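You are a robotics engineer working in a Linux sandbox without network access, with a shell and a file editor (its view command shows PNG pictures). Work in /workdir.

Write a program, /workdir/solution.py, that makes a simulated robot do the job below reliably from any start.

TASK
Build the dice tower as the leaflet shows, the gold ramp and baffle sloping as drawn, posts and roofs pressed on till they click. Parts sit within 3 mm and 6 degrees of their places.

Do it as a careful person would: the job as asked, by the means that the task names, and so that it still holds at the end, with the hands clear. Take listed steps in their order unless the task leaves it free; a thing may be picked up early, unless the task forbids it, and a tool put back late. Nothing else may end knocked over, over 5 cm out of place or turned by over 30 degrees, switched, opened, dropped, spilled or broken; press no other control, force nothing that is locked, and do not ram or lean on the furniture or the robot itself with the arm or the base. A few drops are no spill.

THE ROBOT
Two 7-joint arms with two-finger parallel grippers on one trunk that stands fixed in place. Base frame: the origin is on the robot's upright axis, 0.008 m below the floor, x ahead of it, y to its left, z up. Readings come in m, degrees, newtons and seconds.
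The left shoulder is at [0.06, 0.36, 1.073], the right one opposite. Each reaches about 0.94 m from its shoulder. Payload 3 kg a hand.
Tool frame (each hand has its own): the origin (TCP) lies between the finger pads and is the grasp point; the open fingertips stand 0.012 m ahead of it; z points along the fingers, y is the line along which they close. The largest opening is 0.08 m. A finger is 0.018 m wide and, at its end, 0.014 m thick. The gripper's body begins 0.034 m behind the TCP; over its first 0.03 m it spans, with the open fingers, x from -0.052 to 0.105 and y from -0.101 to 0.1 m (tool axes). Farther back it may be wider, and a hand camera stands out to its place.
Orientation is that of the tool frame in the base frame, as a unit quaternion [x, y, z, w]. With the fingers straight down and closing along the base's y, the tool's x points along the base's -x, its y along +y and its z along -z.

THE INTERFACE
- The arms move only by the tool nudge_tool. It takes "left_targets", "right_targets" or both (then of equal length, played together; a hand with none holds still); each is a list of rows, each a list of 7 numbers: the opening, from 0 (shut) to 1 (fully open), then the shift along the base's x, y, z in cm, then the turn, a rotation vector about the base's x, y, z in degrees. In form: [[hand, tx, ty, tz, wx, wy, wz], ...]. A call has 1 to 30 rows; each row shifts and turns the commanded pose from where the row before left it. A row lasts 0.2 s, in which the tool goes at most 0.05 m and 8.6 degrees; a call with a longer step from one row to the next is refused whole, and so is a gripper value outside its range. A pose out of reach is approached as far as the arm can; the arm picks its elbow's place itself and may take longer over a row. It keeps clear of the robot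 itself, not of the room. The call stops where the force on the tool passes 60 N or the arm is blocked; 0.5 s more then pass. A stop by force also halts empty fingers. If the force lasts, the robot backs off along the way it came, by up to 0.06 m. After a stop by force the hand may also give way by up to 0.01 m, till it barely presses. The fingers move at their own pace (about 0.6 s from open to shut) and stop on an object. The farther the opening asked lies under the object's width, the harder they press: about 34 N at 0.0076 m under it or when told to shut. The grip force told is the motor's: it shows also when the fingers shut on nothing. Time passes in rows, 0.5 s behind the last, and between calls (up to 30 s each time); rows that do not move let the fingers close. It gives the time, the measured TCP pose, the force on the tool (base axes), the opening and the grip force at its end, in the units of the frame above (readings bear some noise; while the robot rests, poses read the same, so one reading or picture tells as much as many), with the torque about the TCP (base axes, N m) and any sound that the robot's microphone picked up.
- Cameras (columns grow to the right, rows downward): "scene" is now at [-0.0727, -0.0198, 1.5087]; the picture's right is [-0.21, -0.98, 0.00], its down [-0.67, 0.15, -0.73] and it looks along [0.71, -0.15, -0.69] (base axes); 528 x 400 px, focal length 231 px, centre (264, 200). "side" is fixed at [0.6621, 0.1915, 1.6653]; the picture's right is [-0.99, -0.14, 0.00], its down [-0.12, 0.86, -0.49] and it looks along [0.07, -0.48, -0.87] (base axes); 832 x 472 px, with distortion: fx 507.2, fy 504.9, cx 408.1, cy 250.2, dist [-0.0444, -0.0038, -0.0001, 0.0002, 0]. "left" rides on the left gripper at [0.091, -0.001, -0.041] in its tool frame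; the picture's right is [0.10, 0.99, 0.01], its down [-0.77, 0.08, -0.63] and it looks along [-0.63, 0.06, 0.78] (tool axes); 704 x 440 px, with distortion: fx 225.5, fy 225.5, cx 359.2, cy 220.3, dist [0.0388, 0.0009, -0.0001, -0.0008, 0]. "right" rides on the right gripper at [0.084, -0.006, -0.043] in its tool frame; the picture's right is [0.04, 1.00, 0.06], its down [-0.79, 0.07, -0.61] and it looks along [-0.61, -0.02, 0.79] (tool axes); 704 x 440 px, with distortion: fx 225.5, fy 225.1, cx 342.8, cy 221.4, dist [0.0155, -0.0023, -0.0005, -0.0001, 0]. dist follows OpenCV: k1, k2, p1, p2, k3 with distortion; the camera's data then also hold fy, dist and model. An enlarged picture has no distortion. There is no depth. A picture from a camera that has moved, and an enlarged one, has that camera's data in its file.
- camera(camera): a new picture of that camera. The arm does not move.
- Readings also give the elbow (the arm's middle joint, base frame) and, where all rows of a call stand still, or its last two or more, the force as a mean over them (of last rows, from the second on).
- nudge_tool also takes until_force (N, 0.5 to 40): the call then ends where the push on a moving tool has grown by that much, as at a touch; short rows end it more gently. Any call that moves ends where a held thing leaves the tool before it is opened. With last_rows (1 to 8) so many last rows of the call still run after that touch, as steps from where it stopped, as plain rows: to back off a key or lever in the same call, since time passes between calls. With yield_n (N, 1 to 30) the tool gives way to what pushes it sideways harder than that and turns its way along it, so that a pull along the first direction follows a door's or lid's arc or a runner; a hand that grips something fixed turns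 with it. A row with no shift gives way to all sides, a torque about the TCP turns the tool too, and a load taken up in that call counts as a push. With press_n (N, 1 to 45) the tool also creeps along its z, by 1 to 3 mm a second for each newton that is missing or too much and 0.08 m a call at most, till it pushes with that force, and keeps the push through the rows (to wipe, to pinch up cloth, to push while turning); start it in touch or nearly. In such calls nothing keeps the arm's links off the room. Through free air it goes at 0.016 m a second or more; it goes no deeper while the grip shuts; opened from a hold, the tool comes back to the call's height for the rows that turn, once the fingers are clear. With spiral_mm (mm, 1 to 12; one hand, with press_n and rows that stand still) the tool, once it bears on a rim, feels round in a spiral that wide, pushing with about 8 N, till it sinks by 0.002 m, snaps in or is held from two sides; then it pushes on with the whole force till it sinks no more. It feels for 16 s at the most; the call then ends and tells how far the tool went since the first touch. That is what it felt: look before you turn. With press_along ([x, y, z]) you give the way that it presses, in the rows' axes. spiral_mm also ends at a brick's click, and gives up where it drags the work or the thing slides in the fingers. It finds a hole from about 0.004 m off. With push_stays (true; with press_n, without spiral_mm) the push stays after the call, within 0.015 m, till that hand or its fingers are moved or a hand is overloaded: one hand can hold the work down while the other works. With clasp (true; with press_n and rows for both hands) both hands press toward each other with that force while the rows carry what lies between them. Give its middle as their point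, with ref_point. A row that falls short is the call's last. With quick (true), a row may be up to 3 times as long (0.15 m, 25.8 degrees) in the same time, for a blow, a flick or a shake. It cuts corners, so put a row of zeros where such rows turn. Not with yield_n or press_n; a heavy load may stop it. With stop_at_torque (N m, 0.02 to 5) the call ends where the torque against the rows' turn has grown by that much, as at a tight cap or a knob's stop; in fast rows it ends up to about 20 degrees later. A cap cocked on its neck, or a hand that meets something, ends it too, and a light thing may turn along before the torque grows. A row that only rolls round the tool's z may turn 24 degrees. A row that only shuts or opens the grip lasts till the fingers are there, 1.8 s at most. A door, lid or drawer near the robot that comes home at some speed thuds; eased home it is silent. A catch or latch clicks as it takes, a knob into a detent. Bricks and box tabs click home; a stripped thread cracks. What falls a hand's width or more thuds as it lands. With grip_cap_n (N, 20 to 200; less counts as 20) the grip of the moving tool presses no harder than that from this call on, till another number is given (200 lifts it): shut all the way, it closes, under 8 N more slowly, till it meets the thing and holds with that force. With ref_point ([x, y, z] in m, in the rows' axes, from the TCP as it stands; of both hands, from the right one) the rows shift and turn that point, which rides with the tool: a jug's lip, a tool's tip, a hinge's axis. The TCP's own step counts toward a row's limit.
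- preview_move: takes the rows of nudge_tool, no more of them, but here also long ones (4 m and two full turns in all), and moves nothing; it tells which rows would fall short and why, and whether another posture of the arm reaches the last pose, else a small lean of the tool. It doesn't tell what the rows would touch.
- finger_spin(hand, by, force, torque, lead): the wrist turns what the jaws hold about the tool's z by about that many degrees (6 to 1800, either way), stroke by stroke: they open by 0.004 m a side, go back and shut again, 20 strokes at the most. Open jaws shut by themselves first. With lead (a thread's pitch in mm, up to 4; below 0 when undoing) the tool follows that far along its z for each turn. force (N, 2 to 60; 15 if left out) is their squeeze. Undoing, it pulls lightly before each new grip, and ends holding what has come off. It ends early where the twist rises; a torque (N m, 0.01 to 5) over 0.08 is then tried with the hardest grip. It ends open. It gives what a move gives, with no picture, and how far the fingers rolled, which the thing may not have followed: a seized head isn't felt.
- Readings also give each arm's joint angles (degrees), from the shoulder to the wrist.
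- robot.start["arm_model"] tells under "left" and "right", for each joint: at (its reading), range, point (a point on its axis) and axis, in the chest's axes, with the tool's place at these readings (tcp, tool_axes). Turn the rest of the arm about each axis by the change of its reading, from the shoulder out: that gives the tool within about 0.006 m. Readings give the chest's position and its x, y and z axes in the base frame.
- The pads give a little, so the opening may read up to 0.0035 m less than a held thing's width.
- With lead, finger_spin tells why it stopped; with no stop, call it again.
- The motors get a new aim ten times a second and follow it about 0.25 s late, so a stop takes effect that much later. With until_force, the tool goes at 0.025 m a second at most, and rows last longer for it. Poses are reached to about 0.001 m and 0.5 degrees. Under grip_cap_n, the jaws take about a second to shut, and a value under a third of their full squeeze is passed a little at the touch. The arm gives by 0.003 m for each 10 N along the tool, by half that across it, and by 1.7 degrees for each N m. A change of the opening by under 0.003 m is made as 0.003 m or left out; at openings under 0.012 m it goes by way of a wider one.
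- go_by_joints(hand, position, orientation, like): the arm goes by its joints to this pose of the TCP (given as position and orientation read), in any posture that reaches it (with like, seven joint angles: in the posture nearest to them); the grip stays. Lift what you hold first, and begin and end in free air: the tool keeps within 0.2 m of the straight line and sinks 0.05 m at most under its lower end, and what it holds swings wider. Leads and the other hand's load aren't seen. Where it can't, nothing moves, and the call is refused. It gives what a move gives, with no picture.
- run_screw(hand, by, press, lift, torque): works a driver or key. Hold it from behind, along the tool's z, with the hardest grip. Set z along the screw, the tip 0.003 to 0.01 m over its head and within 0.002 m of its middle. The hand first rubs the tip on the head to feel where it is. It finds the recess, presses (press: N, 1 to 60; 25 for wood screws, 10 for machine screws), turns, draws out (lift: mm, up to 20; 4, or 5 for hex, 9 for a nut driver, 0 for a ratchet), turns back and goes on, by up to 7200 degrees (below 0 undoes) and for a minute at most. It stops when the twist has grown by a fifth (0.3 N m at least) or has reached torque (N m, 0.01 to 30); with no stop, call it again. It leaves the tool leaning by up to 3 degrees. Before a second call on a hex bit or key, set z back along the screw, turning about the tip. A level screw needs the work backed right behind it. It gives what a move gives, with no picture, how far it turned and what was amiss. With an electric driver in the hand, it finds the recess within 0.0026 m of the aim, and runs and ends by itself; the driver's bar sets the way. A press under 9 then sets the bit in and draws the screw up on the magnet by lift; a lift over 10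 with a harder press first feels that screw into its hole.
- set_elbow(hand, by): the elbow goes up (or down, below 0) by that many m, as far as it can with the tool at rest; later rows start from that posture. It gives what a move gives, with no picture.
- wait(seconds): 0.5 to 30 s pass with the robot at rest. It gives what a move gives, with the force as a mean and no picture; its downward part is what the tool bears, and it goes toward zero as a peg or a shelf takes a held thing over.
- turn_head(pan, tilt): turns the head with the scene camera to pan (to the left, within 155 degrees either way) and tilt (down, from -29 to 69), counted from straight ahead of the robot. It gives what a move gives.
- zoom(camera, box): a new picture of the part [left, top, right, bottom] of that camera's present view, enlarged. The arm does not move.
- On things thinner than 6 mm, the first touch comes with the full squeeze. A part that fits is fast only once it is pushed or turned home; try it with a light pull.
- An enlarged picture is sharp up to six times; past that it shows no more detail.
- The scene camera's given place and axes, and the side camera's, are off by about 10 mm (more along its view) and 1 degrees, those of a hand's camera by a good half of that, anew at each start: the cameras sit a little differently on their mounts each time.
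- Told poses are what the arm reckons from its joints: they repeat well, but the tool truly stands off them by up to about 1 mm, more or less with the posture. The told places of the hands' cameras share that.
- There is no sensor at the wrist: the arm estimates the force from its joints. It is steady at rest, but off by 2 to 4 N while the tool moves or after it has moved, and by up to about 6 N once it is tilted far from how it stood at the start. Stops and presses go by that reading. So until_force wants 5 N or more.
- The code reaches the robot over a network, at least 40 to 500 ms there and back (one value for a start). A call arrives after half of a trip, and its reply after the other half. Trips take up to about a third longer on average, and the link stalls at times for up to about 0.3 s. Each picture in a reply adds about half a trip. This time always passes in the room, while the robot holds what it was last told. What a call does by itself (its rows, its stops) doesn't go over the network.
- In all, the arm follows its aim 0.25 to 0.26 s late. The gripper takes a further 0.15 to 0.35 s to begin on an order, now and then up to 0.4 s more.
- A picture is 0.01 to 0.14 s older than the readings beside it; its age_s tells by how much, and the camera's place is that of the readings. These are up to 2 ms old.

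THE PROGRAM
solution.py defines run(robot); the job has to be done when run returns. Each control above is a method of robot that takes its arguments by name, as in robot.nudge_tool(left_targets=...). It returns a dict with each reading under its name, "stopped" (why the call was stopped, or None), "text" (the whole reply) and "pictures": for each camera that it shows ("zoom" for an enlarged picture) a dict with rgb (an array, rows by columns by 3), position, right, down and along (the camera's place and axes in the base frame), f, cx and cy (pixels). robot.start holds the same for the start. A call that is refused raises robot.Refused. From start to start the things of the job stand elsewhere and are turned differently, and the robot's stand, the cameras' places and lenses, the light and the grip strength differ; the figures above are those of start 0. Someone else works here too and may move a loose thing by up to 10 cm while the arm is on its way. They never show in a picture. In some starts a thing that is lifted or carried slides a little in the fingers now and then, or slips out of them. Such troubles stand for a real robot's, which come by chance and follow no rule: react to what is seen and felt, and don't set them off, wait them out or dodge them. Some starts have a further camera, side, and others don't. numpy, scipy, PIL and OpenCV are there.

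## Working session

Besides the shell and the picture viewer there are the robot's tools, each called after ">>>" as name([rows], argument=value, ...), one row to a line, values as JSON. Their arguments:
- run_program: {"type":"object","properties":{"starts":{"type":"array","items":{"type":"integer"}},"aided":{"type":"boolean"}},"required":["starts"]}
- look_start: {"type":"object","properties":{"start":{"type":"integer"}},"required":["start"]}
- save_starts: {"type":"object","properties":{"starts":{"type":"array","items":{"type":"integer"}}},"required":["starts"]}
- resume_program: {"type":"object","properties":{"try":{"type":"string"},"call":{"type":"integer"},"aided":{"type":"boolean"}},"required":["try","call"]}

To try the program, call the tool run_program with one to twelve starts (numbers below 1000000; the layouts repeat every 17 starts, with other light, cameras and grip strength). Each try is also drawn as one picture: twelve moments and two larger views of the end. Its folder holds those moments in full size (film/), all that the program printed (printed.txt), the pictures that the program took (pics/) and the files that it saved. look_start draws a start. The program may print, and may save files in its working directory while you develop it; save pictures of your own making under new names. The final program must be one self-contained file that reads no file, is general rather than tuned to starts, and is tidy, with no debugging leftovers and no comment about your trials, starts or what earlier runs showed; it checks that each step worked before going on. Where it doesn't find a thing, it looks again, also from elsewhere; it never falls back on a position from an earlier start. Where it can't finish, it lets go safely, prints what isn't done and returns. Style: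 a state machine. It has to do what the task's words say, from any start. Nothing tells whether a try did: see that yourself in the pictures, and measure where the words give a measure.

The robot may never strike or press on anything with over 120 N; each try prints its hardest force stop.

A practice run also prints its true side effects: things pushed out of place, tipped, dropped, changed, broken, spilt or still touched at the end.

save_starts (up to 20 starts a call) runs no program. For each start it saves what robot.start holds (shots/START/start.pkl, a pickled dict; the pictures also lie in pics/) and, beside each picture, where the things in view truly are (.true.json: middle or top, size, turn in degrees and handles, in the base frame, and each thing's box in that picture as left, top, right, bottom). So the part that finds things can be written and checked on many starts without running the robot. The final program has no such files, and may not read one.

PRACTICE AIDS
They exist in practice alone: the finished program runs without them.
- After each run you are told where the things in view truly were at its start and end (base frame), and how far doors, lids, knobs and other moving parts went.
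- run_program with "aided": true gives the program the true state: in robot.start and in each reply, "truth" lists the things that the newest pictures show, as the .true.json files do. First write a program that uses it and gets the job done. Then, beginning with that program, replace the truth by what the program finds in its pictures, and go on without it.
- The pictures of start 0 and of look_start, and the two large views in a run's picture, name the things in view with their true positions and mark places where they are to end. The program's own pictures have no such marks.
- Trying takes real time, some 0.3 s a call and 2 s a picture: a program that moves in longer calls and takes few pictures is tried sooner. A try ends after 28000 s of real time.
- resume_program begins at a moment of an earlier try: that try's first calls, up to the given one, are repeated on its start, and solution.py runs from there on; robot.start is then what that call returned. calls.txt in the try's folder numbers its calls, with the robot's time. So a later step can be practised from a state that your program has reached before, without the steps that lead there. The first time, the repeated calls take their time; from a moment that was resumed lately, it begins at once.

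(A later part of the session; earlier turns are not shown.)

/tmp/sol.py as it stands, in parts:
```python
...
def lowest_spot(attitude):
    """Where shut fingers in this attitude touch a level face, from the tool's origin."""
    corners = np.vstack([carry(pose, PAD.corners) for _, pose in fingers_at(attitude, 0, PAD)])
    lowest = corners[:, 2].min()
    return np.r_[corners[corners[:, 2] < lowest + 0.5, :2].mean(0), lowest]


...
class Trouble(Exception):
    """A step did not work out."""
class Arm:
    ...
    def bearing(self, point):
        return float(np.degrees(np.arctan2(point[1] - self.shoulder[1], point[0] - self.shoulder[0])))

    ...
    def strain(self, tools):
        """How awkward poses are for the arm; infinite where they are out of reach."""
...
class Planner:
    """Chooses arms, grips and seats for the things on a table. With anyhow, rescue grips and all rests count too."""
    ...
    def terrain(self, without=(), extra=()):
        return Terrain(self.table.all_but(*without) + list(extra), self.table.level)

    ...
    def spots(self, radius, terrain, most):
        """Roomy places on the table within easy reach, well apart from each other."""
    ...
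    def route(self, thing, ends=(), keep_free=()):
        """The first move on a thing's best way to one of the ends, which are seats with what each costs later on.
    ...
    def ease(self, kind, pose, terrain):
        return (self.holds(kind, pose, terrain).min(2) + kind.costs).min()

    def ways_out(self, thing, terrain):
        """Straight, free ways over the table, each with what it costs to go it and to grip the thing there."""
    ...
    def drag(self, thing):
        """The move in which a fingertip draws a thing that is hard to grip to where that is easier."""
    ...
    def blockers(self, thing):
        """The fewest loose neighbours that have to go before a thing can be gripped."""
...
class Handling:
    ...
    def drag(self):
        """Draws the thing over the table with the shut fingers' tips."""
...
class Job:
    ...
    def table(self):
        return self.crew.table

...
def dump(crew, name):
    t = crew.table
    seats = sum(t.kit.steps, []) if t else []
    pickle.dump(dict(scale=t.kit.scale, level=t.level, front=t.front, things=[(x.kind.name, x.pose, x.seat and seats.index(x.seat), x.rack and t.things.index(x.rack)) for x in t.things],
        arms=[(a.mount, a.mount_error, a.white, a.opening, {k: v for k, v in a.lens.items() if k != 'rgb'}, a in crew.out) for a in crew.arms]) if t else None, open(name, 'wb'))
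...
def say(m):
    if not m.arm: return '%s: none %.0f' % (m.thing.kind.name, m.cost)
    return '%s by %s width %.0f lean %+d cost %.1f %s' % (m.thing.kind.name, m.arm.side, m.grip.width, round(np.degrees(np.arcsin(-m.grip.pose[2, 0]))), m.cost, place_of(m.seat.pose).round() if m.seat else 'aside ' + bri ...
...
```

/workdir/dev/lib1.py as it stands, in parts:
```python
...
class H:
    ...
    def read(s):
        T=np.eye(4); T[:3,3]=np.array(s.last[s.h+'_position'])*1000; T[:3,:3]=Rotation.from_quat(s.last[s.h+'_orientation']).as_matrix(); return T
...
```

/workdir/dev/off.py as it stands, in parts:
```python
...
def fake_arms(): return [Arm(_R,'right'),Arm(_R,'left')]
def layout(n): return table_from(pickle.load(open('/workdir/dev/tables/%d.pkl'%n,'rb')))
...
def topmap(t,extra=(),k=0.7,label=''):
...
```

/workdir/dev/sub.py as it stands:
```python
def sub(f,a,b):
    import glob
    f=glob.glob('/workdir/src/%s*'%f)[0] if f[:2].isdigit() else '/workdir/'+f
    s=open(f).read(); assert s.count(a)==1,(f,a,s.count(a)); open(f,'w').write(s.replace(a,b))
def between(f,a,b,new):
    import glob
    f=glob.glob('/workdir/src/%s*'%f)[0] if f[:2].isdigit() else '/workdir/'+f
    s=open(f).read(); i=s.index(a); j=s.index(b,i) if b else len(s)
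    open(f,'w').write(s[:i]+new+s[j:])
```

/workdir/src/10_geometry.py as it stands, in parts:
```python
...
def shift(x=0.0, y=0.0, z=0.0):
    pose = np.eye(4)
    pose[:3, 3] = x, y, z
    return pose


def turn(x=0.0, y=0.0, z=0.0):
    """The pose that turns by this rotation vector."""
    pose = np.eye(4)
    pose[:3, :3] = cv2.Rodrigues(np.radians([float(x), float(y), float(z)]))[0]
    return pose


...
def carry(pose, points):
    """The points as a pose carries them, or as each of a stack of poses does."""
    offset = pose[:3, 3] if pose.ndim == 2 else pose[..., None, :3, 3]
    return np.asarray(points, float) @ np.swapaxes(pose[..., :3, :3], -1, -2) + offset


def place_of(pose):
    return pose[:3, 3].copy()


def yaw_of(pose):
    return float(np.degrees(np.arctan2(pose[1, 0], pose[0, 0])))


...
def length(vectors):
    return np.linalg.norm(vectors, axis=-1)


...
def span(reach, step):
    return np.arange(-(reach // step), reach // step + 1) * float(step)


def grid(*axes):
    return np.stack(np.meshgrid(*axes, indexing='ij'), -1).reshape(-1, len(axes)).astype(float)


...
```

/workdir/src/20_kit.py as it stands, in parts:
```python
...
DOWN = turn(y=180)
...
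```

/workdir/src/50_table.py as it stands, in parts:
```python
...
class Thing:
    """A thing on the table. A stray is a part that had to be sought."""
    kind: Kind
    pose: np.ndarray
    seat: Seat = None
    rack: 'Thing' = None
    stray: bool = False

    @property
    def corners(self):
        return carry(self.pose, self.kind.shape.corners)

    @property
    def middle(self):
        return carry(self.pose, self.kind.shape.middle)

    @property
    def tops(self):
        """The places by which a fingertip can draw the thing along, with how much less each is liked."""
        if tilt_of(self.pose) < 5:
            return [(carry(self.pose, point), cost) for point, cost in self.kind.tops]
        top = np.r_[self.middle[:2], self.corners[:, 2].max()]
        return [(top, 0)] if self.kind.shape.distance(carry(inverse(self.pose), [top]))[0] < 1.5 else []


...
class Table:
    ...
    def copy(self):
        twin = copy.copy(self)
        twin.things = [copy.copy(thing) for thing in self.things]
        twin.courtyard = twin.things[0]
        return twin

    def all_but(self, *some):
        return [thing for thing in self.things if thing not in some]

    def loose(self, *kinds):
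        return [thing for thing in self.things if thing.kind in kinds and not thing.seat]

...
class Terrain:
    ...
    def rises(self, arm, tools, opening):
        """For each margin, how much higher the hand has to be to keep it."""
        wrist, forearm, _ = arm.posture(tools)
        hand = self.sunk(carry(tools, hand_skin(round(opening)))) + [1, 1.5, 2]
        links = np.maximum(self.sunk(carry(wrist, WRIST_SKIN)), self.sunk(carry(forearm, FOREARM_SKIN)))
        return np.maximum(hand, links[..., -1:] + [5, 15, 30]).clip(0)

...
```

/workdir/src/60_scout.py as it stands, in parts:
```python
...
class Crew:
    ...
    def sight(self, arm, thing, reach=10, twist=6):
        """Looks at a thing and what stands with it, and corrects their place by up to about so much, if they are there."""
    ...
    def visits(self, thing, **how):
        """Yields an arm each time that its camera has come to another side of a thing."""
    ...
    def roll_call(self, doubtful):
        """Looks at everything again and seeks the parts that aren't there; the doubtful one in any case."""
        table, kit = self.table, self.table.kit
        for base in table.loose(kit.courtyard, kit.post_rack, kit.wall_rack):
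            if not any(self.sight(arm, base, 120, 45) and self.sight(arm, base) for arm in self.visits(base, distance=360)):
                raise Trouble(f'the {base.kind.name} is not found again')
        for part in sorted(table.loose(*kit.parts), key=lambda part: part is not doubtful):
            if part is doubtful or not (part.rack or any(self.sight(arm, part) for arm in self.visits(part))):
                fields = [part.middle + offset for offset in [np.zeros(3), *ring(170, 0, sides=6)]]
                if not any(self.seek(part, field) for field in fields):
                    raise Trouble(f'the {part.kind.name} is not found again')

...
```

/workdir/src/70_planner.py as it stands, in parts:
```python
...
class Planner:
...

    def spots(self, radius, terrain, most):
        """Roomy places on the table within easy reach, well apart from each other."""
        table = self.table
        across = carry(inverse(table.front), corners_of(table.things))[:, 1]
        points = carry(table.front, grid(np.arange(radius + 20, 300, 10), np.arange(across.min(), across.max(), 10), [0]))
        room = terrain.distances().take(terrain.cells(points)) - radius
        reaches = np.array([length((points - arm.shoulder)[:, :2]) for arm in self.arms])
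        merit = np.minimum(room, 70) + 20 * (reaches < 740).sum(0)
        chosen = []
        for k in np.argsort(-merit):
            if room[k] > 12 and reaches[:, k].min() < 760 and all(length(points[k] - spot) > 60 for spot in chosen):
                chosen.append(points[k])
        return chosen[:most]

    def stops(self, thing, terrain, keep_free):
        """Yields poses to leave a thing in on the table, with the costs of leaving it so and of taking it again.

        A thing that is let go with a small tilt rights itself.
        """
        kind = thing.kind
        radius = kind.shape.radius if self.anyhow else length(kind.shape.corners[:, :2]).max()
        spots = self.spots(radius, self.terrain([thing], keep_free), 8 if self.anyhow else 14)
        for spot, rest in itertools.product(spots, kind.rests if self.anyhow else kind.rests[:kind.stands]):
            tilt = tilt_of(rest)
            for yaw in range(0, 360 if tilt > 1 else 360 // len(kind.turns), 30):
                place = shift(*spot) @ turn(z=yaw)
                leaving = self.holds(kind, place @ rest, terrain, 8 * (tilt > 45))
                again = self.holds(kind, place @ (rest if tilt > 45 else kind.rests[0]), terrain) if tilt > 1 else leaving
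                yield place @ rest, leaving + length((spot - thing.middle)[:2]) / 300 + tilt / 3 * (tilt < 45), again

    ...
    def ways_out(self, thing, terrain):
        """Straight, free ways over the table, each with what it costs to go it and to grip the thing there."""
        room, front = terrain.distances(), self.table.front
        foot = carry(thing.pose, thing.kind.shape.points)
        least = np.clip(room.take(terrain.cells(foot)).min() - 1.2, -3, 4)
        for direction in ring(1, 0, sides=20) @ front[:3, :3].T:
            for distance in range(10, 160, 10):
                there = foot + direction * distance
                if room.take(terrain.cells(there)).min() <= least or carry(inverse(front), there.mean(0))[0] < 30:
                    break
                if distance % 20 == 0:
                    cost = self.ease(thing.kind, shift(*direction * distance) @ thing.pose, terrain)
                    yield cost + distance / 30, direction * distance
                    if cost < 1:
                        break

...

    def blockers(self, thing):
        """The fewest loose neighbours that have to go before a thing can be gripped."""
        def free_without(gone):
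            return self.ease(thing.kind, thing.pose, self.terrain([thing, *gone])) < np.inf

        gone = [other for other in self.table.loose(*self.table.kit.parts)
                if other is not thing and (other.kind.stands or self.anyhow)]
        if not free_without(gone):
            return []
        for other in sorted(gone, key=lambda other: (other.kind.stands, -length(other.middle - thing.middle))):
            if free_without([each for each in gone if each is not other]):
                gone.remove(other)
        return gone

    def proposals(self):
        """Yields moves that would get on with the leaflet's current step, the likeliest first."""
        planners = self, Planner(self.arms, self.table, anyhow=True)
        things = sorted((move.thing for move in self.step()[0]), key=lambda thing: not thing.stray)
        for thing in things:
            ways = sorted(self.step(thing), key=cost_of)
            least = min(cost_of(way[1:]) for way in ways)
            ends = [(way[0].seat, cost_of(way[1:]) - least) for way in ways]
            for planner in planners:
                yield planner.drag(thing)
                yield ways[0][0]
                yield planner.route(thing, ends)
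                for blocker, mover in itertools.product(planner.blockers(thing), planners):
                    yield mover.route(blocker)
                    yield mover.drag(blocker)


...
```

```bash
            arm.set_fingers(self.grip.opening)
        gap = self.crew.cruising(arm.pose)[2, 3] - arm.pose[2, 3]
        arm.rise(12, 4)
        arm.rise(max(gap - 12, 0))

''')
between('80','    def carry_over(self','    def height_over','''    def travel(self, target):
        """Carries the thing to above a pose. Returns whether the arm got there."""
        load = [carry(self.held, self.thing.kind.shape.corners)]
        return self.crew.travel(self.arm, self.crew.cruising(self.tool_for(target), load), load)

    def carry_over(self):
        """Carries the thing to above its goal, and sees how it sits in the fingers."""
        thing, arrived = self.thing, self.travel(self.goal)
        self.feel()
        if not arrived:
            raise Trouble(f'the arm does not get through with the {thing.kind.name}')
        self.see_held([self.arm.look([thing.corners, thing.corners - [0, 0, 12]])])

    def aim(self, doubt):
        """From just above it, sees the seat and the thing in the same pictures. Returns the pose to aim for."""
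        arm, thing, tower = self.arm, self.thing, pairs_of(self.table.tower)
        self.feel()
        foot = thing.corners[thing.corners[:, 2] < thing.corners[:, 2].min() + 12]
        views = [arm.look(corners_of([thing, *self.table.tower]), 5), arm.look([foot, foot - [0, 0, 20]], 10)]
        self.see_held(views, tower, doubt)
        mouth = shift(z=self.move.seat.ledges[0]) @ self.goal
        return refit(tower, views, pairs_of([thing]), mouth, NEAR_SEAT)[0] @ self.goal

    def lowest_hold(self):
        """How near its seat the fingers can bring the thing."""
        terrain, slide = Terrain(self.table.all_but(self.thing), self.table.level), self.move.seat.slide
        rises = terrain.rises(self.arm, self.tool_for(self.goal), self.grip.opening)
        return max(rises[rises <= slide], default=slide)

''')
between('80','    def jiggle(self','    def press','''    def jiggle(self):
        """Works the thing past a tight mouth, in small circles under a light push."""
        pose, foot = self.arm.pose, place_of(self.thing.pose)
        circles = [*ring(0.6, 0, sides=4), *ring(1.2, 0, sides=8), np.zeros(3)]
        self.arm.follow([shift(*offset - 0.6 * row * UP) @ about(foot, turn(z=0.8 * np.sin(row))) @ pose
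                         for row, offset in enumerate(circles)], until_force=JIGGLE_N)

''')
between('80','    def insert(self',None,'''    def insert(self):
        """Brings the thing home in its seat; where it lands on a ledge, looks and aims anew."""
        arm, seat = self.arm, self.move.seat
        for nudges in NUDGES:
            self.carry_over()
            self.sight(self.table.courtyard)
            low, arm.clicked = self.lowest_hold(), False
            end = low if seat.slide else -6
            for nudge, doubt in zip(nudges, itertools.cycle((0.2, 0.2, 0.03))):
                arm.glide(self.tool_for(self.goal, seat.ledges[0] + 8), 8)
                target = shift(*nudge) @ self.aim(doubt)
                self.steer(self.tool_for(target, seat.ledges[0] + 2.5), place_of(self.held), 0.3)
                if max(low + 1, seat.ledges[-1] / 2) < self.lower(target, end) < seat.ledges[-1] + 3:
                    self.jiggle()
                    self.lower(target, end)
                inside = self.height_over(target) < max(5, (low + seat.ledges[-1]) / 2)
                if (arm.clicked or inside and self.press()) if seat.clicks else inside:
                    return
        raise Trouble(f'the {self.thing.kind.name} does not go into its seat')

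    def touch_down(self, target):
        """Lowers the thing from above a pose till it is borne."""
        if self.arm.glide(self.tool_for(target, 18), until_force=2 * TOUCH_N):
            self.steer(self.tool_for(target, 15), place_of(self.held), 0.6)
            self.arm.rise(-22, 2, until_force=TOUCH_N)

    def set_down(self):
        self.carry_over()
        self.touch_down(self.goal)
        self.let_go()
        self.thing.pose = self.goal

    def withdraw(self):
        """Puts what the hand still holds back, or else down where it is, and gets clear."""
        if self.origin is not None and self.arm.width > 1:
            if self.travel(self.origin):
                self.touch_down(self.origin)
            elif self.arm.width > 1:
                self.arm.rise(self.table.level - self.arm.pose[2, 3], 4, until_force=TOUCH_N)
        self.let_go()

    def slide(self, path):
        """Slides the courtyard through these poses."""
        arm = self.arm
        self.grasp()
        tools = [arm.pose] + [self.tool_for(pose, 3) for pose in path]
        free = arm.follow(sum((arm.between(a, b, 5, 3) for a, b in zip(tools, tools[1:])), []), until_force=2 * TOUCH_N)
        self.let_go()
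        self.table.put_courtyard(shift(*self.thing.pose[:2, 3], path[0][2, 3]) @ turn(z=yaw_of(self.thing.pose)))
        self.sight(self.thing)
        if not free:
            raise Trouble('the courtyard does not slide all the way')

    def drag(self):
        """Draws the thing over the table with the shut fingers' tips."""
        arm, thing = self.arm, self.thing
        way = shift(*place_of(self.goal) - place_of(thing.pose))
        arm.opening = 0
        self.approach()
        arm.rise(-12, 2, until_force=TOUCH_N)
        arm.follow([arm.pose] * 5 + arm.between(arm.pose, way @ arm.pose, 4), press_n=9, press_along=[0, 0, -1])
        thing.pose = way @ thing.pose
        self.let_go()
        self.sight(thing)
''')
between('90','class Job',None,'''MOST_TROUBLES, MOST_MOVES = 30, 120


class Job:
    """Each state is a method that does its work and returns the next state."""

    def __init__(self, robot):
        self.crew = Crew(robot)
        self.failures = Trouble, robot.Refused
        self.path, self.in_the_way, self.troubles = [], [], []
        self.handling, self.moves = None, 0

    @property
    def table(self):
        return self.crew.table

    @property
    def planner(self):
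        return Planner(self.crew.arms, self.table)

    def run(self):
        state = self.survey
        while state:
            state = self.advance(state)

    def advance(self, state):
        try:
            return state()
        except self.failures as trouble:
            self.troubles.append((state, str(trouble)))
            stuck = [failed for failed, _ in self.troubles[-3:]] in ([self.recover] * 3, [self.survey] * 3)
            if stuck or len(self.troubles) > MOST_TROUBLES:
                return self.give_up
            return self.survey if state == self.survey else self.recover

    def survey(self):
        self.crew.survey()
        return self.choose_site

    def choose_site(self):
        """Plans to slide the courtyard to where the arms can bring every part."""
        sites = Sites(self.planner)
        self.path = sites.best_path()
        self.in_the_way = sites.in_the_way(self.path)
        return self.plan

    def plan(self):
        self.handling = None
        if not self.table.open_seats():
            return self.finish
        if self.in_the_way:
            lane = [Thing(self.table.kit.courtyard, pose) for pose in self.path]
            proposals = [self.planner.route(self.in_the_way.pop(), keep_free=lane)]
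        elif len(self.path) > 1:
            return self.slide
        else:
            proposals = self.planner.proposals()
        move = next((move for move in proposals if move.arm), None)
        self.moves += 1
        if move is None or self.moves > MOST_MOVES:
            raise Trouble(f'the hands find no way to fit the {self.table.open_seats()[0].kind.name}')
        self.handling = Handling(self.crew, move)
        return self.take if move.grip.width else self.drag

    def slide(self):
        move, count = self.planner.tow(self.path)
        if move.arm:
            self.handling = Handling(self.crew, move)
            self.handling.slide(self.path[:count + 1])
        self.path = self.path[count:] if move.arm else []
        return self.plan

    def drag(self):
        self.handling.drag()
        return self.plan

    def take(self):
        self.handling.take()
        return self.fit if self.handling.move.seat else self.set_down

    def set_down(self):
        """Leaves the part on the table; if it wasn't upright, it has to be seen how it came to rest."""
        self.handling.set_down()
        return self.plan if tilt_of(self.handling.goal) < 1 else self.recover

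    def fit(self):
        self.handling.insert()
        self.handling.let_go()
        return self.check

    def check(self):
        """A click tells that a part is home; the others are looked at."""
        move = self.handling.move
        self.table.put_in(move.thing, move.seat)
        if not (move.seat.clicks or self.crew.sees_seated(move.arm, move.thing)):
            move.thing.seat = None
            raise Trouble(f'the {move.thing.kind.name} does not show in its seat')
        return self.plan

    def recover(self):
        """Frees the hand, and finds out anew where everything is."""
        handling = self.handling
        if handling:
            handling.withdraw()
        self.crew.roll_call(handling and handling.thing)
        seat = handling and self.table.seat_under(handling.thing)
        if seat and (handling.arm.clicked or not seat.clicks):
            self.table.put_in(handling.thing, seat)
        return self.choose_site

    def give_up(self):
        if self.handling:
            with contextlib.suppress(*self.failures):
                self.handling.withdraw()
        state, reason = self.troubles[-1]
        left = ['every part'] if state == self.survey else [
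            thing.kind.name for kind in self.table.kit.parts for thing in self.table.loose(kind)]
        print(f'The tower is not finished: {reason}. Not fitted: {", ".join(left)}.')
        return self.finish

    def finish(self):
        for arm in self.crew.arms:
            with contextlib.suppress(*self.failures):
                self.crew.park(arm)
        return None


def run(robot):
    Job(robot).run()
''')
sub('50','''    def open_seats(self):''','''    def put_in(self, thing, seat):
        thing.seat, thing.pose = seat, self.courtyard.pose @ seat.pose

    def open_seats(self):''')
sub('70','''self.way[node] / 250 + 3 * (node != here))))''','''self.way[node] / 250 + bother * (node != here))))''')
sub('70','''        return self.path(min([here]''','''        bother = 3 if len(self.table.tower) == 1 else 30
        return self.path(min([here]''')
EOF
python3 /tmp/e.py && cat > /tmp/e2.py <<'EOF'
exec(open('/workdir/dev/sub.py').read())
between('dev/hooks.py',"around(Crew, 'sight'","around(Handling, 'carry_over'","""around(Crew, 'sight', lambda c, arm, t, *a: (t.pose.copy(), _SAVE.update(refits=[]))[0], lambda b, r, c, arm, t, *a: log('  sight' if r else '  UNSEEN', t.kind.name, six(inverse(b) @ t.pose)[[0, 1, 2, 5]], _SAVE['refits'][0], _SAVE['share'][:1], vs_truth(t)))
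around(Handling, 'grasp', lambda *a: 0, lambda b, r, h: log('  grasped width %.1f/%.1f' % (h.arm.width, h.grip.width), six(h.held @ h.grip.pose), h.arm.reading('contact_force')))
spy(None, 'presence', lambda r, *a: _SAVE.setdefault('pres', []).append(round(r, 2)))
around(Crew, 'sees_seated', lambda *a: _SAVE.update(pres=[]), lambda b, r, c, arm, t: log('  seated' if r else '  NOT SEATED', t.kind.name, _SAVE['pres'], vs_truth(t)))
spy(Crew, '_likeliest', lambda r, c, t, *a: log('    likeliest', [(round(m, 2), carry(p, t.kind.shape.middle).round().tolist(), round(tilt_of(p))) for m, p in r[:1]]))
spy(Crew, 'seek', lambda r, c, t, near: log('  SEEK', t.kind.name, near.round(), r and brief(t.pose), vs_truth(t)))
""")
sub('dev/hooks.py',"def _aimed(b, r, h, m, *a):","def _aimed(b, r, h, *a):")
sub('dev/hooks.py',"inverse(h.table.courtyard.pose @ m.goal) @ r","inverse(h.goal) @ r")
sub('dev/hooks.py',"else 'aside')","else 'aside ' + brief(m.goal))")
sub('dev/run_job.py',"""            if name != 'plan': log(name.upper(), say(job.move) if name == 'take' else '')
            state = state()
""","""            if name not in ('plan', 'check', 'fit'): log(name.upper(), say(job.handling.move) if name in ('take', 'drag') else '')
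            n = len(job.troubles); state = job.advance(state)
            if len(job.troubles) > n: log('TROUBLE', job.troubles[-1][1]); print(_N[0], job.troubles[-1][1][4:])
            if 'meddle' in globals(): state = meddle(job, state)
""")
sub('dev/run_job.py',"; job.in_the_way = []","")
EOF
python3 /tmp/e2.py && dev/build.sh dev/run_job.py
cat > dev/t_site.py <<'EOF'
exec(open('/workdir/dev/off.py').read())
arms=fake_arms()
def play(t,verbose=True):
    out=[]
    for _ in range(40):
        if not t.open_seats(): break
        m=next((m for m in Planner(arms,t).proposals() if m.arm),None)
        if m is None: out.append('STUCK'); break
        out.append(say(m)+('' if m.seat else '>drag' if not m.grip.width else '>aside%d'%tilt_of(m.goal)))
        m.thing.rack=None
        if m.seat: t.put_in(m.thing,m.seat)
        else:
            m.thing.pose=m.goal
            if 1<tilt_of(m.goal)<45:
                ax=m.goal[:3,2]; p=about(m.thing.middle,turn(*unit(np.cross(ax,UP))*tilt_of(m.goal)))@m.goal; m.thing.pose=settled(m.thing.kind.shape,shift(z=t.level-p[2,3])@p,t.level)
    return out
if __name__=='__main__':
  for n in map(int,sys.argv[1:]):
    t=layout(n); P=Planner(arms,t); t0=time.time(); S=Sites(P); path=S.best_path(); t1=time.time()
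    Image.fromarray(topmap(t,[(p,(255,170,170)) for p in path[::3]]+[(path[-1],(200,0,0))],.5,str(n))).save('/tmp/site%02d.png'%n)
    pre=[]
    for x in S.in_the_way(path):
        m=P.route(x,keep_free=[Thing(t.kit.courtyard,p) for p in path]); pre.append(say(m)); x.pose=m.goal if m.arm else x.pose
    p=path
    while len(p)>1:
        m,c=P.tow(p); pre.append('tow%d/%.0f'%(c,m.cost))
        if not c: break
        p=p[c:]; t.put_courtyard(p[0])
    print(n,'path',len(path),*pre,'|',*play(t),'%.0fs %.0fs'%(t1-t0,time.time()-t1),flush=True)
EOF
(python3 dev/t_site.py 0 2 4 6 8 10 12 14 16 > /tmp/a.txt 2>&1 & python3 dev/t_site.py 1 3 5 7 9 11 13 15 > /tmp/b.txt 2>&1; wait); cat /tmp/a.txt /tmp/b.txt
```

```text
import ok 2.8
0 path 9 tow8/0 | ra:R-16/5 po:R+0/0 po:R+0/0 po:R+0/0 po:R+5/0 ga:R+0/0 pl:R+0/0 pl:R+0/0 pl:Re-15/5 ba:R-5/3 wi:R+0/0 wi:R+0/0 wi:R+0/0 wi:R+10/1 cr:R+0/0 ro:R+0/0 ro:R+0/0 ro:R+0/0 ro:R-36/10 25s 8s
2 path 16 tow15/1 | ra:L+0/0 po:L+0/0 po:L+0/0 po:L+0/0 po:L+5/0 ga:R+0/1 pl:L+0/0 pl:L+0/0 pl:Re-25/8 ba:L-5/3 wi:L+0/0 wi:L+0/0 wi:R+0/0 wi:Re+15/3 cr:R+0/0 ro:R+0/0 ro:R+0/0 ro:R+12/1 ro:R-36/9 36s 12s
4 path 4 ro:R+0/12 tow3/0 | po:R+0/13>aside0 po:R+0/13>aside0 po:R+0/12>aside0 po:R+0/12>aside0 po:R+0/12>aside0 po:R+0/12>aside0 po:R+0/12>aside0 po:R+0/12>aside0 po:R+0/12>aside0 po:R+0/12>aside0 po:R+0/12>aside0 po:R+0/12>aside0 po:R+0/12>aside0 po:R+0/12>aside0 po:R+0/12>aside0 po:R+0/12>aside0 po:R+0/12>aside0 po:R+0/12>aside0 po:R+0/12>aside0 po:R+0/12>aside0 po:R+0/12>aside0 po:R+0/12>aside0 po:R+0/12>aside0 po:R+0/12>aside0 po:R+0/12>aside0 po:R+0/12>aside0 po:R+0/12>aside0 po:R+0/12>aside0 po:R+0/12>aside0 po:R+0/12>aside0 po:R+0/12>aside0 po:R+0/12>aside0 po:R+0/12>aside0 po:R+0/12>aside0 po:R+0/12>aside0 po:R+0/12>aside0 po:R+0/12>aside0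 po:R+0/12>aside0 po:R+0/12>aside0 po:R+0/12>aside0 26s 75s
6 path 22 ro:R+0/12 tow21/0 | ra:L+20/6>drag ra:L+8/3 po:R+0/0 po:R+0/0 po:R+10/1 po:R+15/2 ga:Le+15/5 pl:R+0/0 pl:R+0/0 pl:R+0/0 ba:L-5/2 wi:R+0/0 wi:L+0/0 wi:L+10/1 wi:Le+30/8 cr:R+0/0 ro:R+0/0 ro:R+0/0 ro:R+0/0 ro:R+12/2 38s 16s
8 path 26 tow25/0 | ra:L+14/6>drag ra:L-24/7 po:R+0/0 po:R+0/0 po:R+5/0 po:R+15/2 ga:R+0/0 pl:L+0/0 pl:R+0/0 pl:L+0/0 ba:L-5/2 wi:R+0/0 wi:R+0/0 wi:L+10/2 wi:Le+15/5 cr:R+0/1 ro:R+0/0 ro:R+0/0 ro:R+0/0 ro:R+12/3 38s 16s
10 path 14 tow13/0 | ra:L-42/19>drag ra:L+16/3 po:L+0/0 po:L+0/0 po:L+10/1 po:L+15/2 ga:L+0/0 pl:L+0/0 pl:R+0/0 pl:L+0/2 ba:L-5/2 wi:R+0/0 wi:L+0/0 wi:R+0/1 wi:Re+15/3 cr:R+0/0 ro:R+0/0 ro:R+0/0 ro:R+0/0 ro:R+12/1 38s 13s
12 path 24 tow23/1 | ra:L-42/15>drag ra:L+8/2 po:R+0/0 po:R+5/0 po:R+10/1 po:R+20/3 ga:R+0/0 pl:L+0/0 pl:L+0/0 pl:R+0/1 ba:L-5/2 wi:R+0/0 wi:R+0/0 wi:L+10/2 wi:Le+20/5 cr:R+0/0 ro:R+0/0 ro:R+0/0 ro:R+0/0 ro:R-24/6 38s 14s
Traceback (most recent call last):
  File "/workdir/dev/t_site.py", line 19, in <module>
    t=layout(n); P=Planner(arms,t); t0=time.time(); S=Sites(P); path=S.best_path(); t1=time.time()
  File "<string>", line 38, in layout
FileNotFoundError: [Errno 2] No such file or directory: '/workdir/dev/tables/14.pkl'
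1 path 20 tow19/4 | ra:L-16/3 po:L+0/0 po:L+0/0 po:L+5/0 po:L+15/2 ga:L+0/0 pl:L+0/0 pl:R+0/0 pl:R+0/0 ba:L+5/3 wi:L+0/0 wi:R+0/0 wi:L+10/1 wi:Re+10/5 cr:R+0/0 ro:R+0/0 ro:R+0/0 ro:R+0/0 ro:R-24/8 37s 12s
3 path 26 ro:R+0/12 tow25/2 | ra:L+0/4 po:R+0/0 po:R+5/0 po:R+10/1 po:R+20/3 ga:Le+15/5 pl:L+0/0 pl:R+0/0 pl:L+0/1 ba:L-5/2 wi:R+0/0 wi:R+0/0 wi:R+0/1 wi:Le+25/6 cr:R+0/0 ro:R+0/0 ro:R+0/0 ro:R+0/0 ro:R+0/0 36s 13s
5 path 18 tow17/0 | ra:L+0/9>drag ra:L-16/3 po:R+0/0 po:R+0/0 po:R+5/0 po:R+10/1 ga:R+0/0 pl:R+0/0 pl:R+0/0 pl:R+10/2 ba:L+5/3 wi:R+0/0 wi:R+0/0 wi:R+20/4 wi:Re+25/7 cr:R+0/0 ro:R+0/0 ro:R+0/0 ro:R+0/0 ro:R+0/1 36s 12s
7 path 1 | ra:R-30/9>drag ra:R+8/2 po:R+0/0 po:R+0/0 po:R+0/0 po:R+0/0 ga:R+0/1 pl:R+0/1 pl:R+0/1 pl:R+10/4 ba:R-10/3 wi:R+0/0 wi:R+0/0 wi:R+0/0 wi:R+0/0 cr:R+0/0 ro:R+0/0 ro:R+0/0 ro:R+0/0 ro:R+12/1 27s 10s
9 path 24 tow23/3 | ra:L+8/1 po:R+0/0 po:R+5/0 po:R-15/1 po:R+25/4 ga:R+0/0 pl:L+0/0 pl:L+0/1 pl:Le-15/5 ba:L-5/2 wi:L+0/0 wi:R+0/0 wi:R+0/0 wi:R+0/1 cr:R+0/0 ro:R+0/0 ro:R+0/0 ro:R+0/0 ro:R-24/5 37s 12s
11 path 30 ro:R+0/12 tow29/2 | ra:R+16/3 po:R+0/0 po:L+5/0 po:L+15/2 po:L+25/4 ga:R+0/2 pl:Le+0/3 pl:Le+0/3 pl:L+0/1 ba:L+5/2 wi:R+0/0 wi:R+0/0 wi:R+0/0 wi:Le+15/3 cr:R+0/0 ro:R+0/0 ro:L+0/0 ro:R+0/0 ro:R+0/0 37s 13s
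Traceback (most recent call last):
  File "/workdir/dev/t_site.py", line 19, in <module>
    t=layout(n); P=Planner(arms,t); t0=time.time(); S=Sites(P); path=S.best_path(); t1=time.time()
  File "<string>", line 38, in layout
FileNotFoundError: [Errno 2] No such file or directory: '/workdir/dev/tables/13.pkl'
```

```bash
cd /workdir && cat > /tmp/t4.py <<'EOF'
__name__='x'
exec(open('/workdir/dev/t_site.py').read())
for n in (13,14,15,16):
    s=pickle.load(open('/workdir/runs/016_start%d/states.pkl'%n,'rb')); pickle.dump(s[min(s)],open('/workdir/dev/tables/%d.pkl'%n,'wb'))
t=layout(4); P=Planner(arms,t); x=t.loose(t.kit.ramp)[0]
Image.fromarray(topmap(t,[],.8,'4')).save('/tmp/v.png')
for any_ in (False,True):
    Q=Planner(arms,t,any_)
    print(Q.ease(x.kind,x.pose,Q.terrain([x])),[(b.kind.name,b.middle.round()) for b in Q.blockers(x)],x.middle,[length((x.middle-a.shoulder)[:2]) for a in arms])
    print(sorted([(round(c,1),w.round().tolist()) for c,w in Q.ways_out(x,Q.terrain([x]))])[:5], say(Q.drag(x)))
EOF
python3 /tmp/t4.py
```

```text
Traceback (most recent call last):
  File "/tmp/t4.py", line 2, in <module>
    exec(open('/workdir/dev/t_site.py').read())
    ~~~~^^^^^^^^^^^^^^^^^^^^^^^^^^^^^^^^^^^^^^^
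  File "<string>", line 1, in <module>
  File "<string>", line 9, in <module>
  File "/workdir/src/50_table.py", line 8, in <module>
    @dataclass(eq=False)
     ~~~~~~~~~^^^^^^^^^^
AttributeError: 'NoneType' object has no attribute '__dict__'. Did you mean: '__dir__'?
```

View /tmp/v.png

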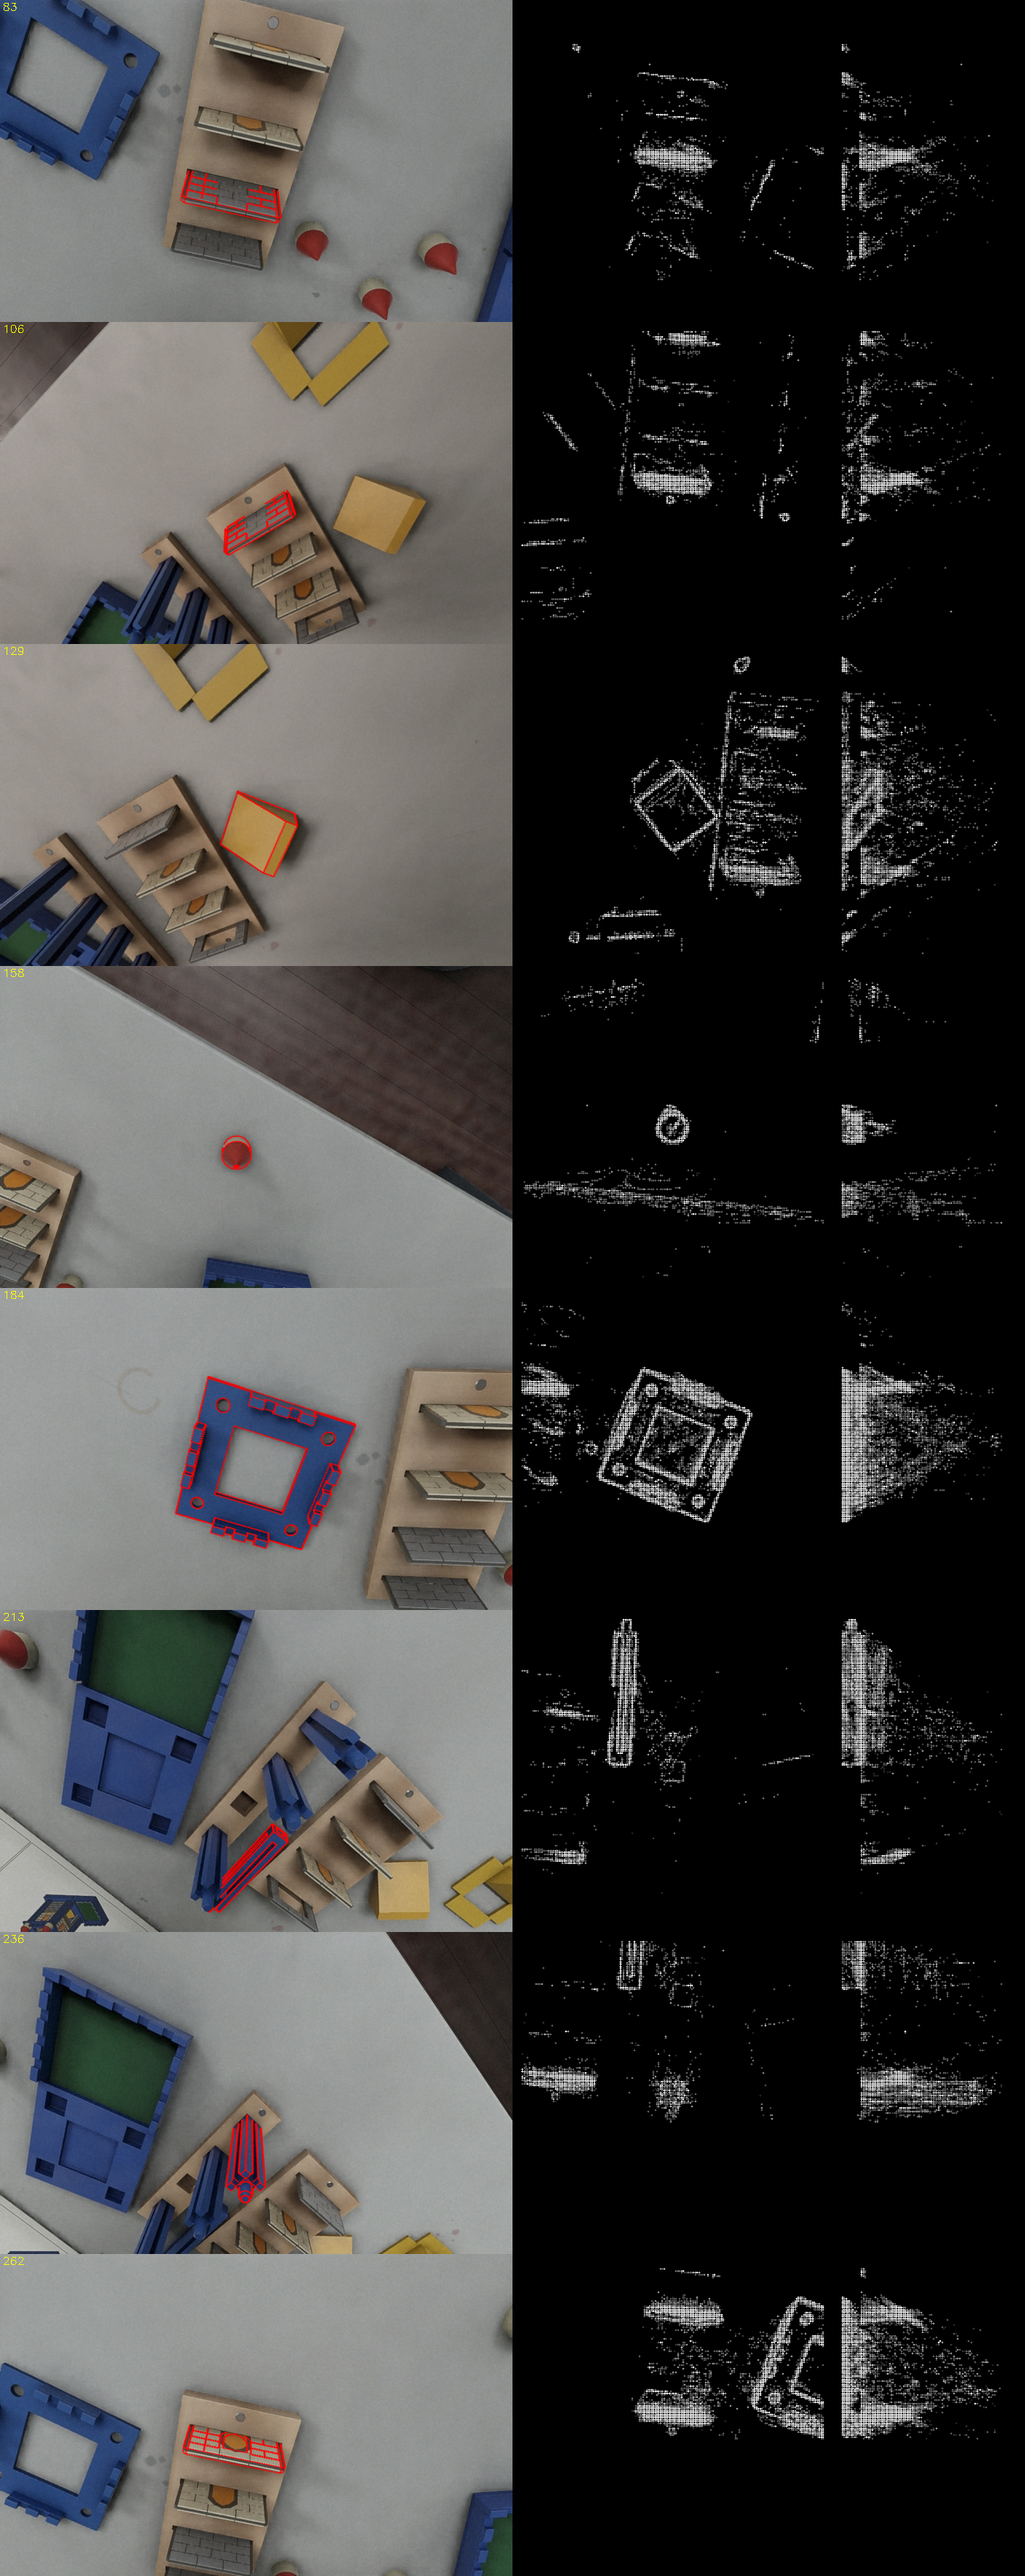

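```bash
cd /workdir && cat > /tmp/e.py <<'EOF'
exec(open('/workdir/dev/sub.py').read())
sub('50',"rack: 'Thing' = None","rack: object = None")
sub('50','"""A thing on the table. A stray is a part that had to be sought."""','"""A thing on the table, with the seat or the rack that it is in. A stray is a part that had to be sought."""')
between('60','        table, kit = self.table, self.table.kit\n        for base in','        for part in sorted','''        table, courtyard = self.table, self.table.courtyard
        if not any(self.sight(arm, courtyard, 120, 45) and self.sight(arm, courtyard)
                   for arm in self.visits(courtyard, distance=360)):
            raise Trouble('the courtyard is not found again')
''')
sub('60','table.loose(*kit.parts), key','table.loose(*table.kit.parts), key')
EOF
python3 /tmp/e.py; rm /tmp/v.png; python3 /tmp/t4.py
```

```text
inf [] [ 897.02 -119.01  748.68] [np.float64(870.9428019807452), np.float64(964.5418087189059)]
[(np.float64(inf), [-25.0, -97.0, 0.0]), (np.float64(inf), [-20.0, -78.0, 0.0]), (np.float64(inf), [-15.0, -58.0, 0.0]), (np.float64(inf), [-10.0, -39.0, 0.0]), (np.float64(inf), [-9.0, 140.0, 0.0])] ra:BLOCKED
inf [('post', array([ 763., -220.,  800.])), ('post', array([ 721., -209.,  800.])), ('post', array([ 680., -198.,  800.])), ('gate wall', array([ 830., -133.,  762.]))] [ 897.02 -119.01  748.68] [np.float64(870.9428019807452), np.float64(964.5418087189059)]
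[(np.float64(inf), [-25.0, -97.0, 0.0]), (np.float64(inf), [-20.0, -78.0, 0.0]), (np.float64(inf), [-15.0, -58.0, 0.0]), (np.float64(inf), [-10.0, -39.0, 0.0]), (np.float64(inf), [-9.0, 140.0, 0.0])] ra:BLOCKED
```

View /tmp/v.png

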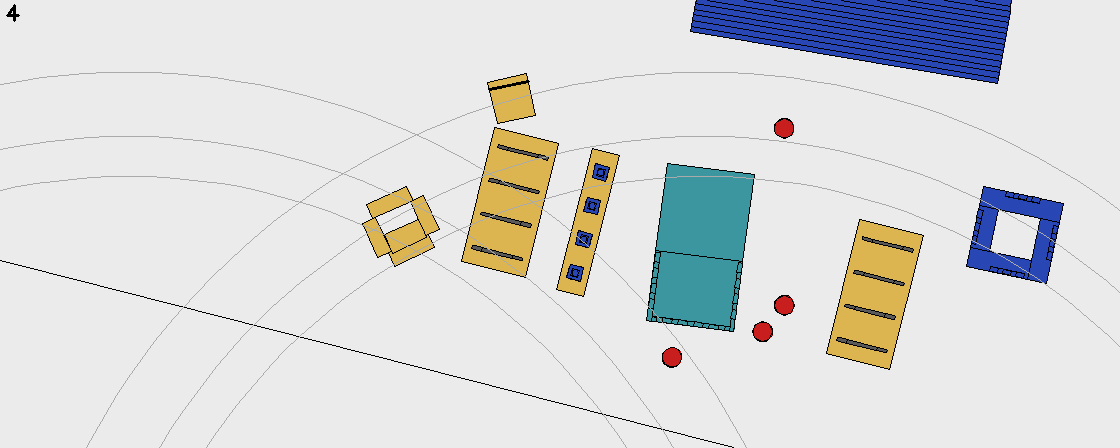

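```bash
cd /workdir && cat > /tmp/e.py <<'EOF'
exec(open('/workdir/dev/sub.py').read())
sub('70','''    def spots(self, radius, terrain, most):
        """Roomy places on the table within easy reach, well apart from each other."""''','''    def spots(self, radius, terrain, keep_free):
        """Roomy places within easy reach, well apart from each other and outside the (middle, radius) circles."""''')
sub('70','''        reaches = np.array([length((points - arm.shoulder)''','''        for middle, berth in keep_free:
            room = np.minimum(room, length((points - middle)[:, :2]) - berth - radius)
        reaches = np.array([length((points - arm.shoulder)''')
sub('70','return chosen[:most]','return chosen[:8 if self.anyhow else 14]')
sub('70','self.spots(radius, self.terrain([thing], keep_free), 8 if self.anyhow else 14)','self.spots(radius, terrain, keep_free)')
sub('70','for distance in range(10, 160, 10):','for distance in range(10, 270, 10):')
between('70','    def blockers','        gone = [other','''    def blockers(self, thing):
        """The fewest loose neighbours that have to go before a thing can be gripped or drawn out."""
        def free_without(gone):
            planner = Planner(self.arms, copy.copy(self.table), self.anyhow)
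            planner.table.things = self.table.all_but(*gone)
            return planner.ease(thing.kind, thing.pose, planner.terrain([thing])) < np.inf or planner.drag(thing).arm

        if free_without([]):
            return []
''')
sub('70','yield mover.route(blocker)','yield mover.route(blocker, keep_free=[(thing.middle, 330), (place_of(self.table.courtyard.pose), 170)])')
sub('90','''            lane = [Thing(self.table.kit.courtyard, pose) for pose in self.path]
''','''            lane = [(point, 80) for pose in self.path for point in carry(pose, grid([-90, -45, 0], [0], [0]))]
''')
sub('dev/t_site.py',"[Thing(t.kit.courtyard,p) for p in path]","[(q,80) for p in path for q in carry(p, grid([-90, -45, 0], [0], [0]))]")
sub('dev/t_site.py',"'>drag' if","'>drag%s'%(place_of(m.goal)-place_of(m.thing.pose))[:2].round() if")
sub('dev/t_site.py',"for _ in range(40):","for _ in range(28):")
EOF
python3 /tmp/e.py; (python3 dev/t_site.py 4 13 > /tmp/a.txt 2>&1 & python3 dev/t_site.py 14 15 16 > /tmp/b.txt 2>&1; wait); cat /tmp/a.txt /tmp/b.txt
```

```text
4 path 4 ro:R+0/12 tow3/0 | po:R+0/13>aside0 po:R+0/13>aside0 po:R+0/13>aside0 STUCK 27s 33s
13 path 13 tow12/0 | ra:L+16/2 po:R+0/0 po:R+0/0 po:R+5/0 po:R+15/2 ga:R+0/0 pl:R+0/0 pl:L+0/2 pl:Le-20/6 ba:L-10/3 wi:L+0/0 wi:R+0/0 wi:R+0/0 wi:L+0/0 cr:R+0/0 ro:R+0/0 ro:R+0/0 ro:R+0/0 ro:R+12/1 39s 12s
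14 path 21 tow20/1 | ra:L+0/1 po:R+0/0 po:R+0/0 po:R+5/0 po:R+15/1 ga:Re-30/10 pl:R+0/0 pl:R+0/1 pl:L+0/0 ba:L-5/2 wi:R+0/0 wi:R+0/0 wi:R+10/1 wi:Le+15/4 cr:R+0/0 ro:R+0/0 ro:R+0/0 ro:R+0/0 ro:R+12/1 36s 11s
15 path 26 ro:R+0/12 tow25/0 | ra:L-32/21>aside0 ra:L+0/0 po:R+0/0 po:R+10/1 po:R-15/2 po:R+30/6 ga:Le-20/7 pl:R+0/0 pl:L+0/1 pl:Le+10/4 ba:L-5/2 wi:L+0/0 wi:R+0/0 wi:R+0/0 wi:R+0/2 cr:R+0/0 ro:R+0/0 ro:R+0/0 ro:R+0/0 ro:R+12/1 36s 15s
16 path 17 tow16/0 | ra:L-42/20>drag[-79.  15.] ra:L+8/2 po:R+0/0 po:R+0/0 po:R+0/0 po:R+5/0 ga:R+0/1 pl:R+0/1 pl:Re+0/3 pl:R+0/1 ba:L-10/3 wi:R+0/0 wi:R+0/0 wi:R+10/1 wi:Re+20/5 cr:R+0/0 ro:R+0/0 ro:R+0/0 ro:R+0/0 ro:R+0/0 38s 13s
```

```bash
cd /workdir && cat > /tmp/t4.py <<'EOF'
exec(open('/workdir/dev/off.py').read()); arms=fake_arms()
t=layout(4); x=t.loose(t.kit.ramp)[0]; posts=sorted(t.loose(t.kit.post),key=lambda p:p.middle[0])
print(yaw_of(x.pose),arms[0].bearing(x.middle))
for gone in ([],posts[:3],posts,posts+t.loose(t.kit.gate)):
    Q=Planner(arms,copy.copy(t)); Q.table.things=t.all_but(*gone); T=Q.terrain([x])
    print(len(gone),Q.ease(x.kind,x.pose,T),sorted([(round(float(c),1),w[:2].round().tolist()) for c,w in Q.ways_out(x,T)])[:3], say(Q.drag(x)))
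    for arm in arms[:1]:
      for top,risk in x.tops:
        P=[(a,l,h) for a in span(24,12) for l in range(0,61,5) for h in range(0,360,15)]
        tools=np.array([shift(*top-lowest_spot(e))@e for e in [turn(z=arm.bearing(x.middle)+a)@turn(y=-l)@turn(z=h)@DOWN for a,l,h in P]])
        s=arm.strain(tools); r=T.rises(arm,tools,0)[:,0]; ok=s<np.inf
        k=np.where(ok,r+s/100,np.inf).argmin(); print('   ',top.round(),ok.sum(),(ok&(r==0)).sum(),P[k],s[k].round(1),r[k].round(1))
EOF
python3 /tmp/t4.py
```

```text
12.623338495009952 16.04314706878432
0 inf [(13.0, [-17.0, 259.0]), (13.6, [-16.0, 239.0]), (13.7, [-14.0, 220.0])] ra:BLOCKED
    [ 918. -114.  764.] 197 0 (np.float64(-24.0), 50, 210) 8.9 39.5
    [ 920. -131.  764.] 305 0 (np.float64(-24.0), 45, 210) 7.8 32.3
    [913. -98. 764.] 239 0 (np.float64(-24.0), 50, 210) 8.8 24.5
3 inf [(9.5, [-15.0, -58.0]), (13.0, [-17.0, 259.0]), (13.6, [-16.0, 239.0])] ra:BLOCKED
    [ 918. -114.  764.] 197 0 (np.float64(-12.0), 45, 195) 8.1 4.0
    [ 920. -131.  764.] 305 2 (np.float64(-12.0), 45, 195) 7.8 0.0
    [913. -98. 764.] 239 0 (np.float64(-12.0), 45, 195) 7.9 2.2
4 inf [(7.4, [4.0, -60.0]), (7.5, [-15.0, -58.0]), (7.7, [-25.0, -97.0])] ra:BLOCKED
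    [ 918. -114.  764.] 197 1 (np.float64(12.0), 45, 165) 8.3 0.0
    [ 920. -131.  764.] 305 11 (np.float64(0.0), 40, 180) 7.2 0.0
    [913. -98. 764.] 239 0 (np.float64(-12.0), 45, 195) 7.9 2.2
5 7.07795854597375 [(5.7, [-20.0, -78.0]), (5.7, [-15.0, -58.0]), (5.7, [-10.0, -39.0])] ra:BLOCKED
    [ 918. -114.  764.] 197 7 (np.float64(-12.0), 45, 195) 8.1 0.0
    [ 920. -131.  764.] 305 16 (np.float64(0.0), 40, 180) 7.2 0.0
    [913. -98. 764.] 239 11 (np.float64(-12.0), 45, 180) 7.7 0.0
```

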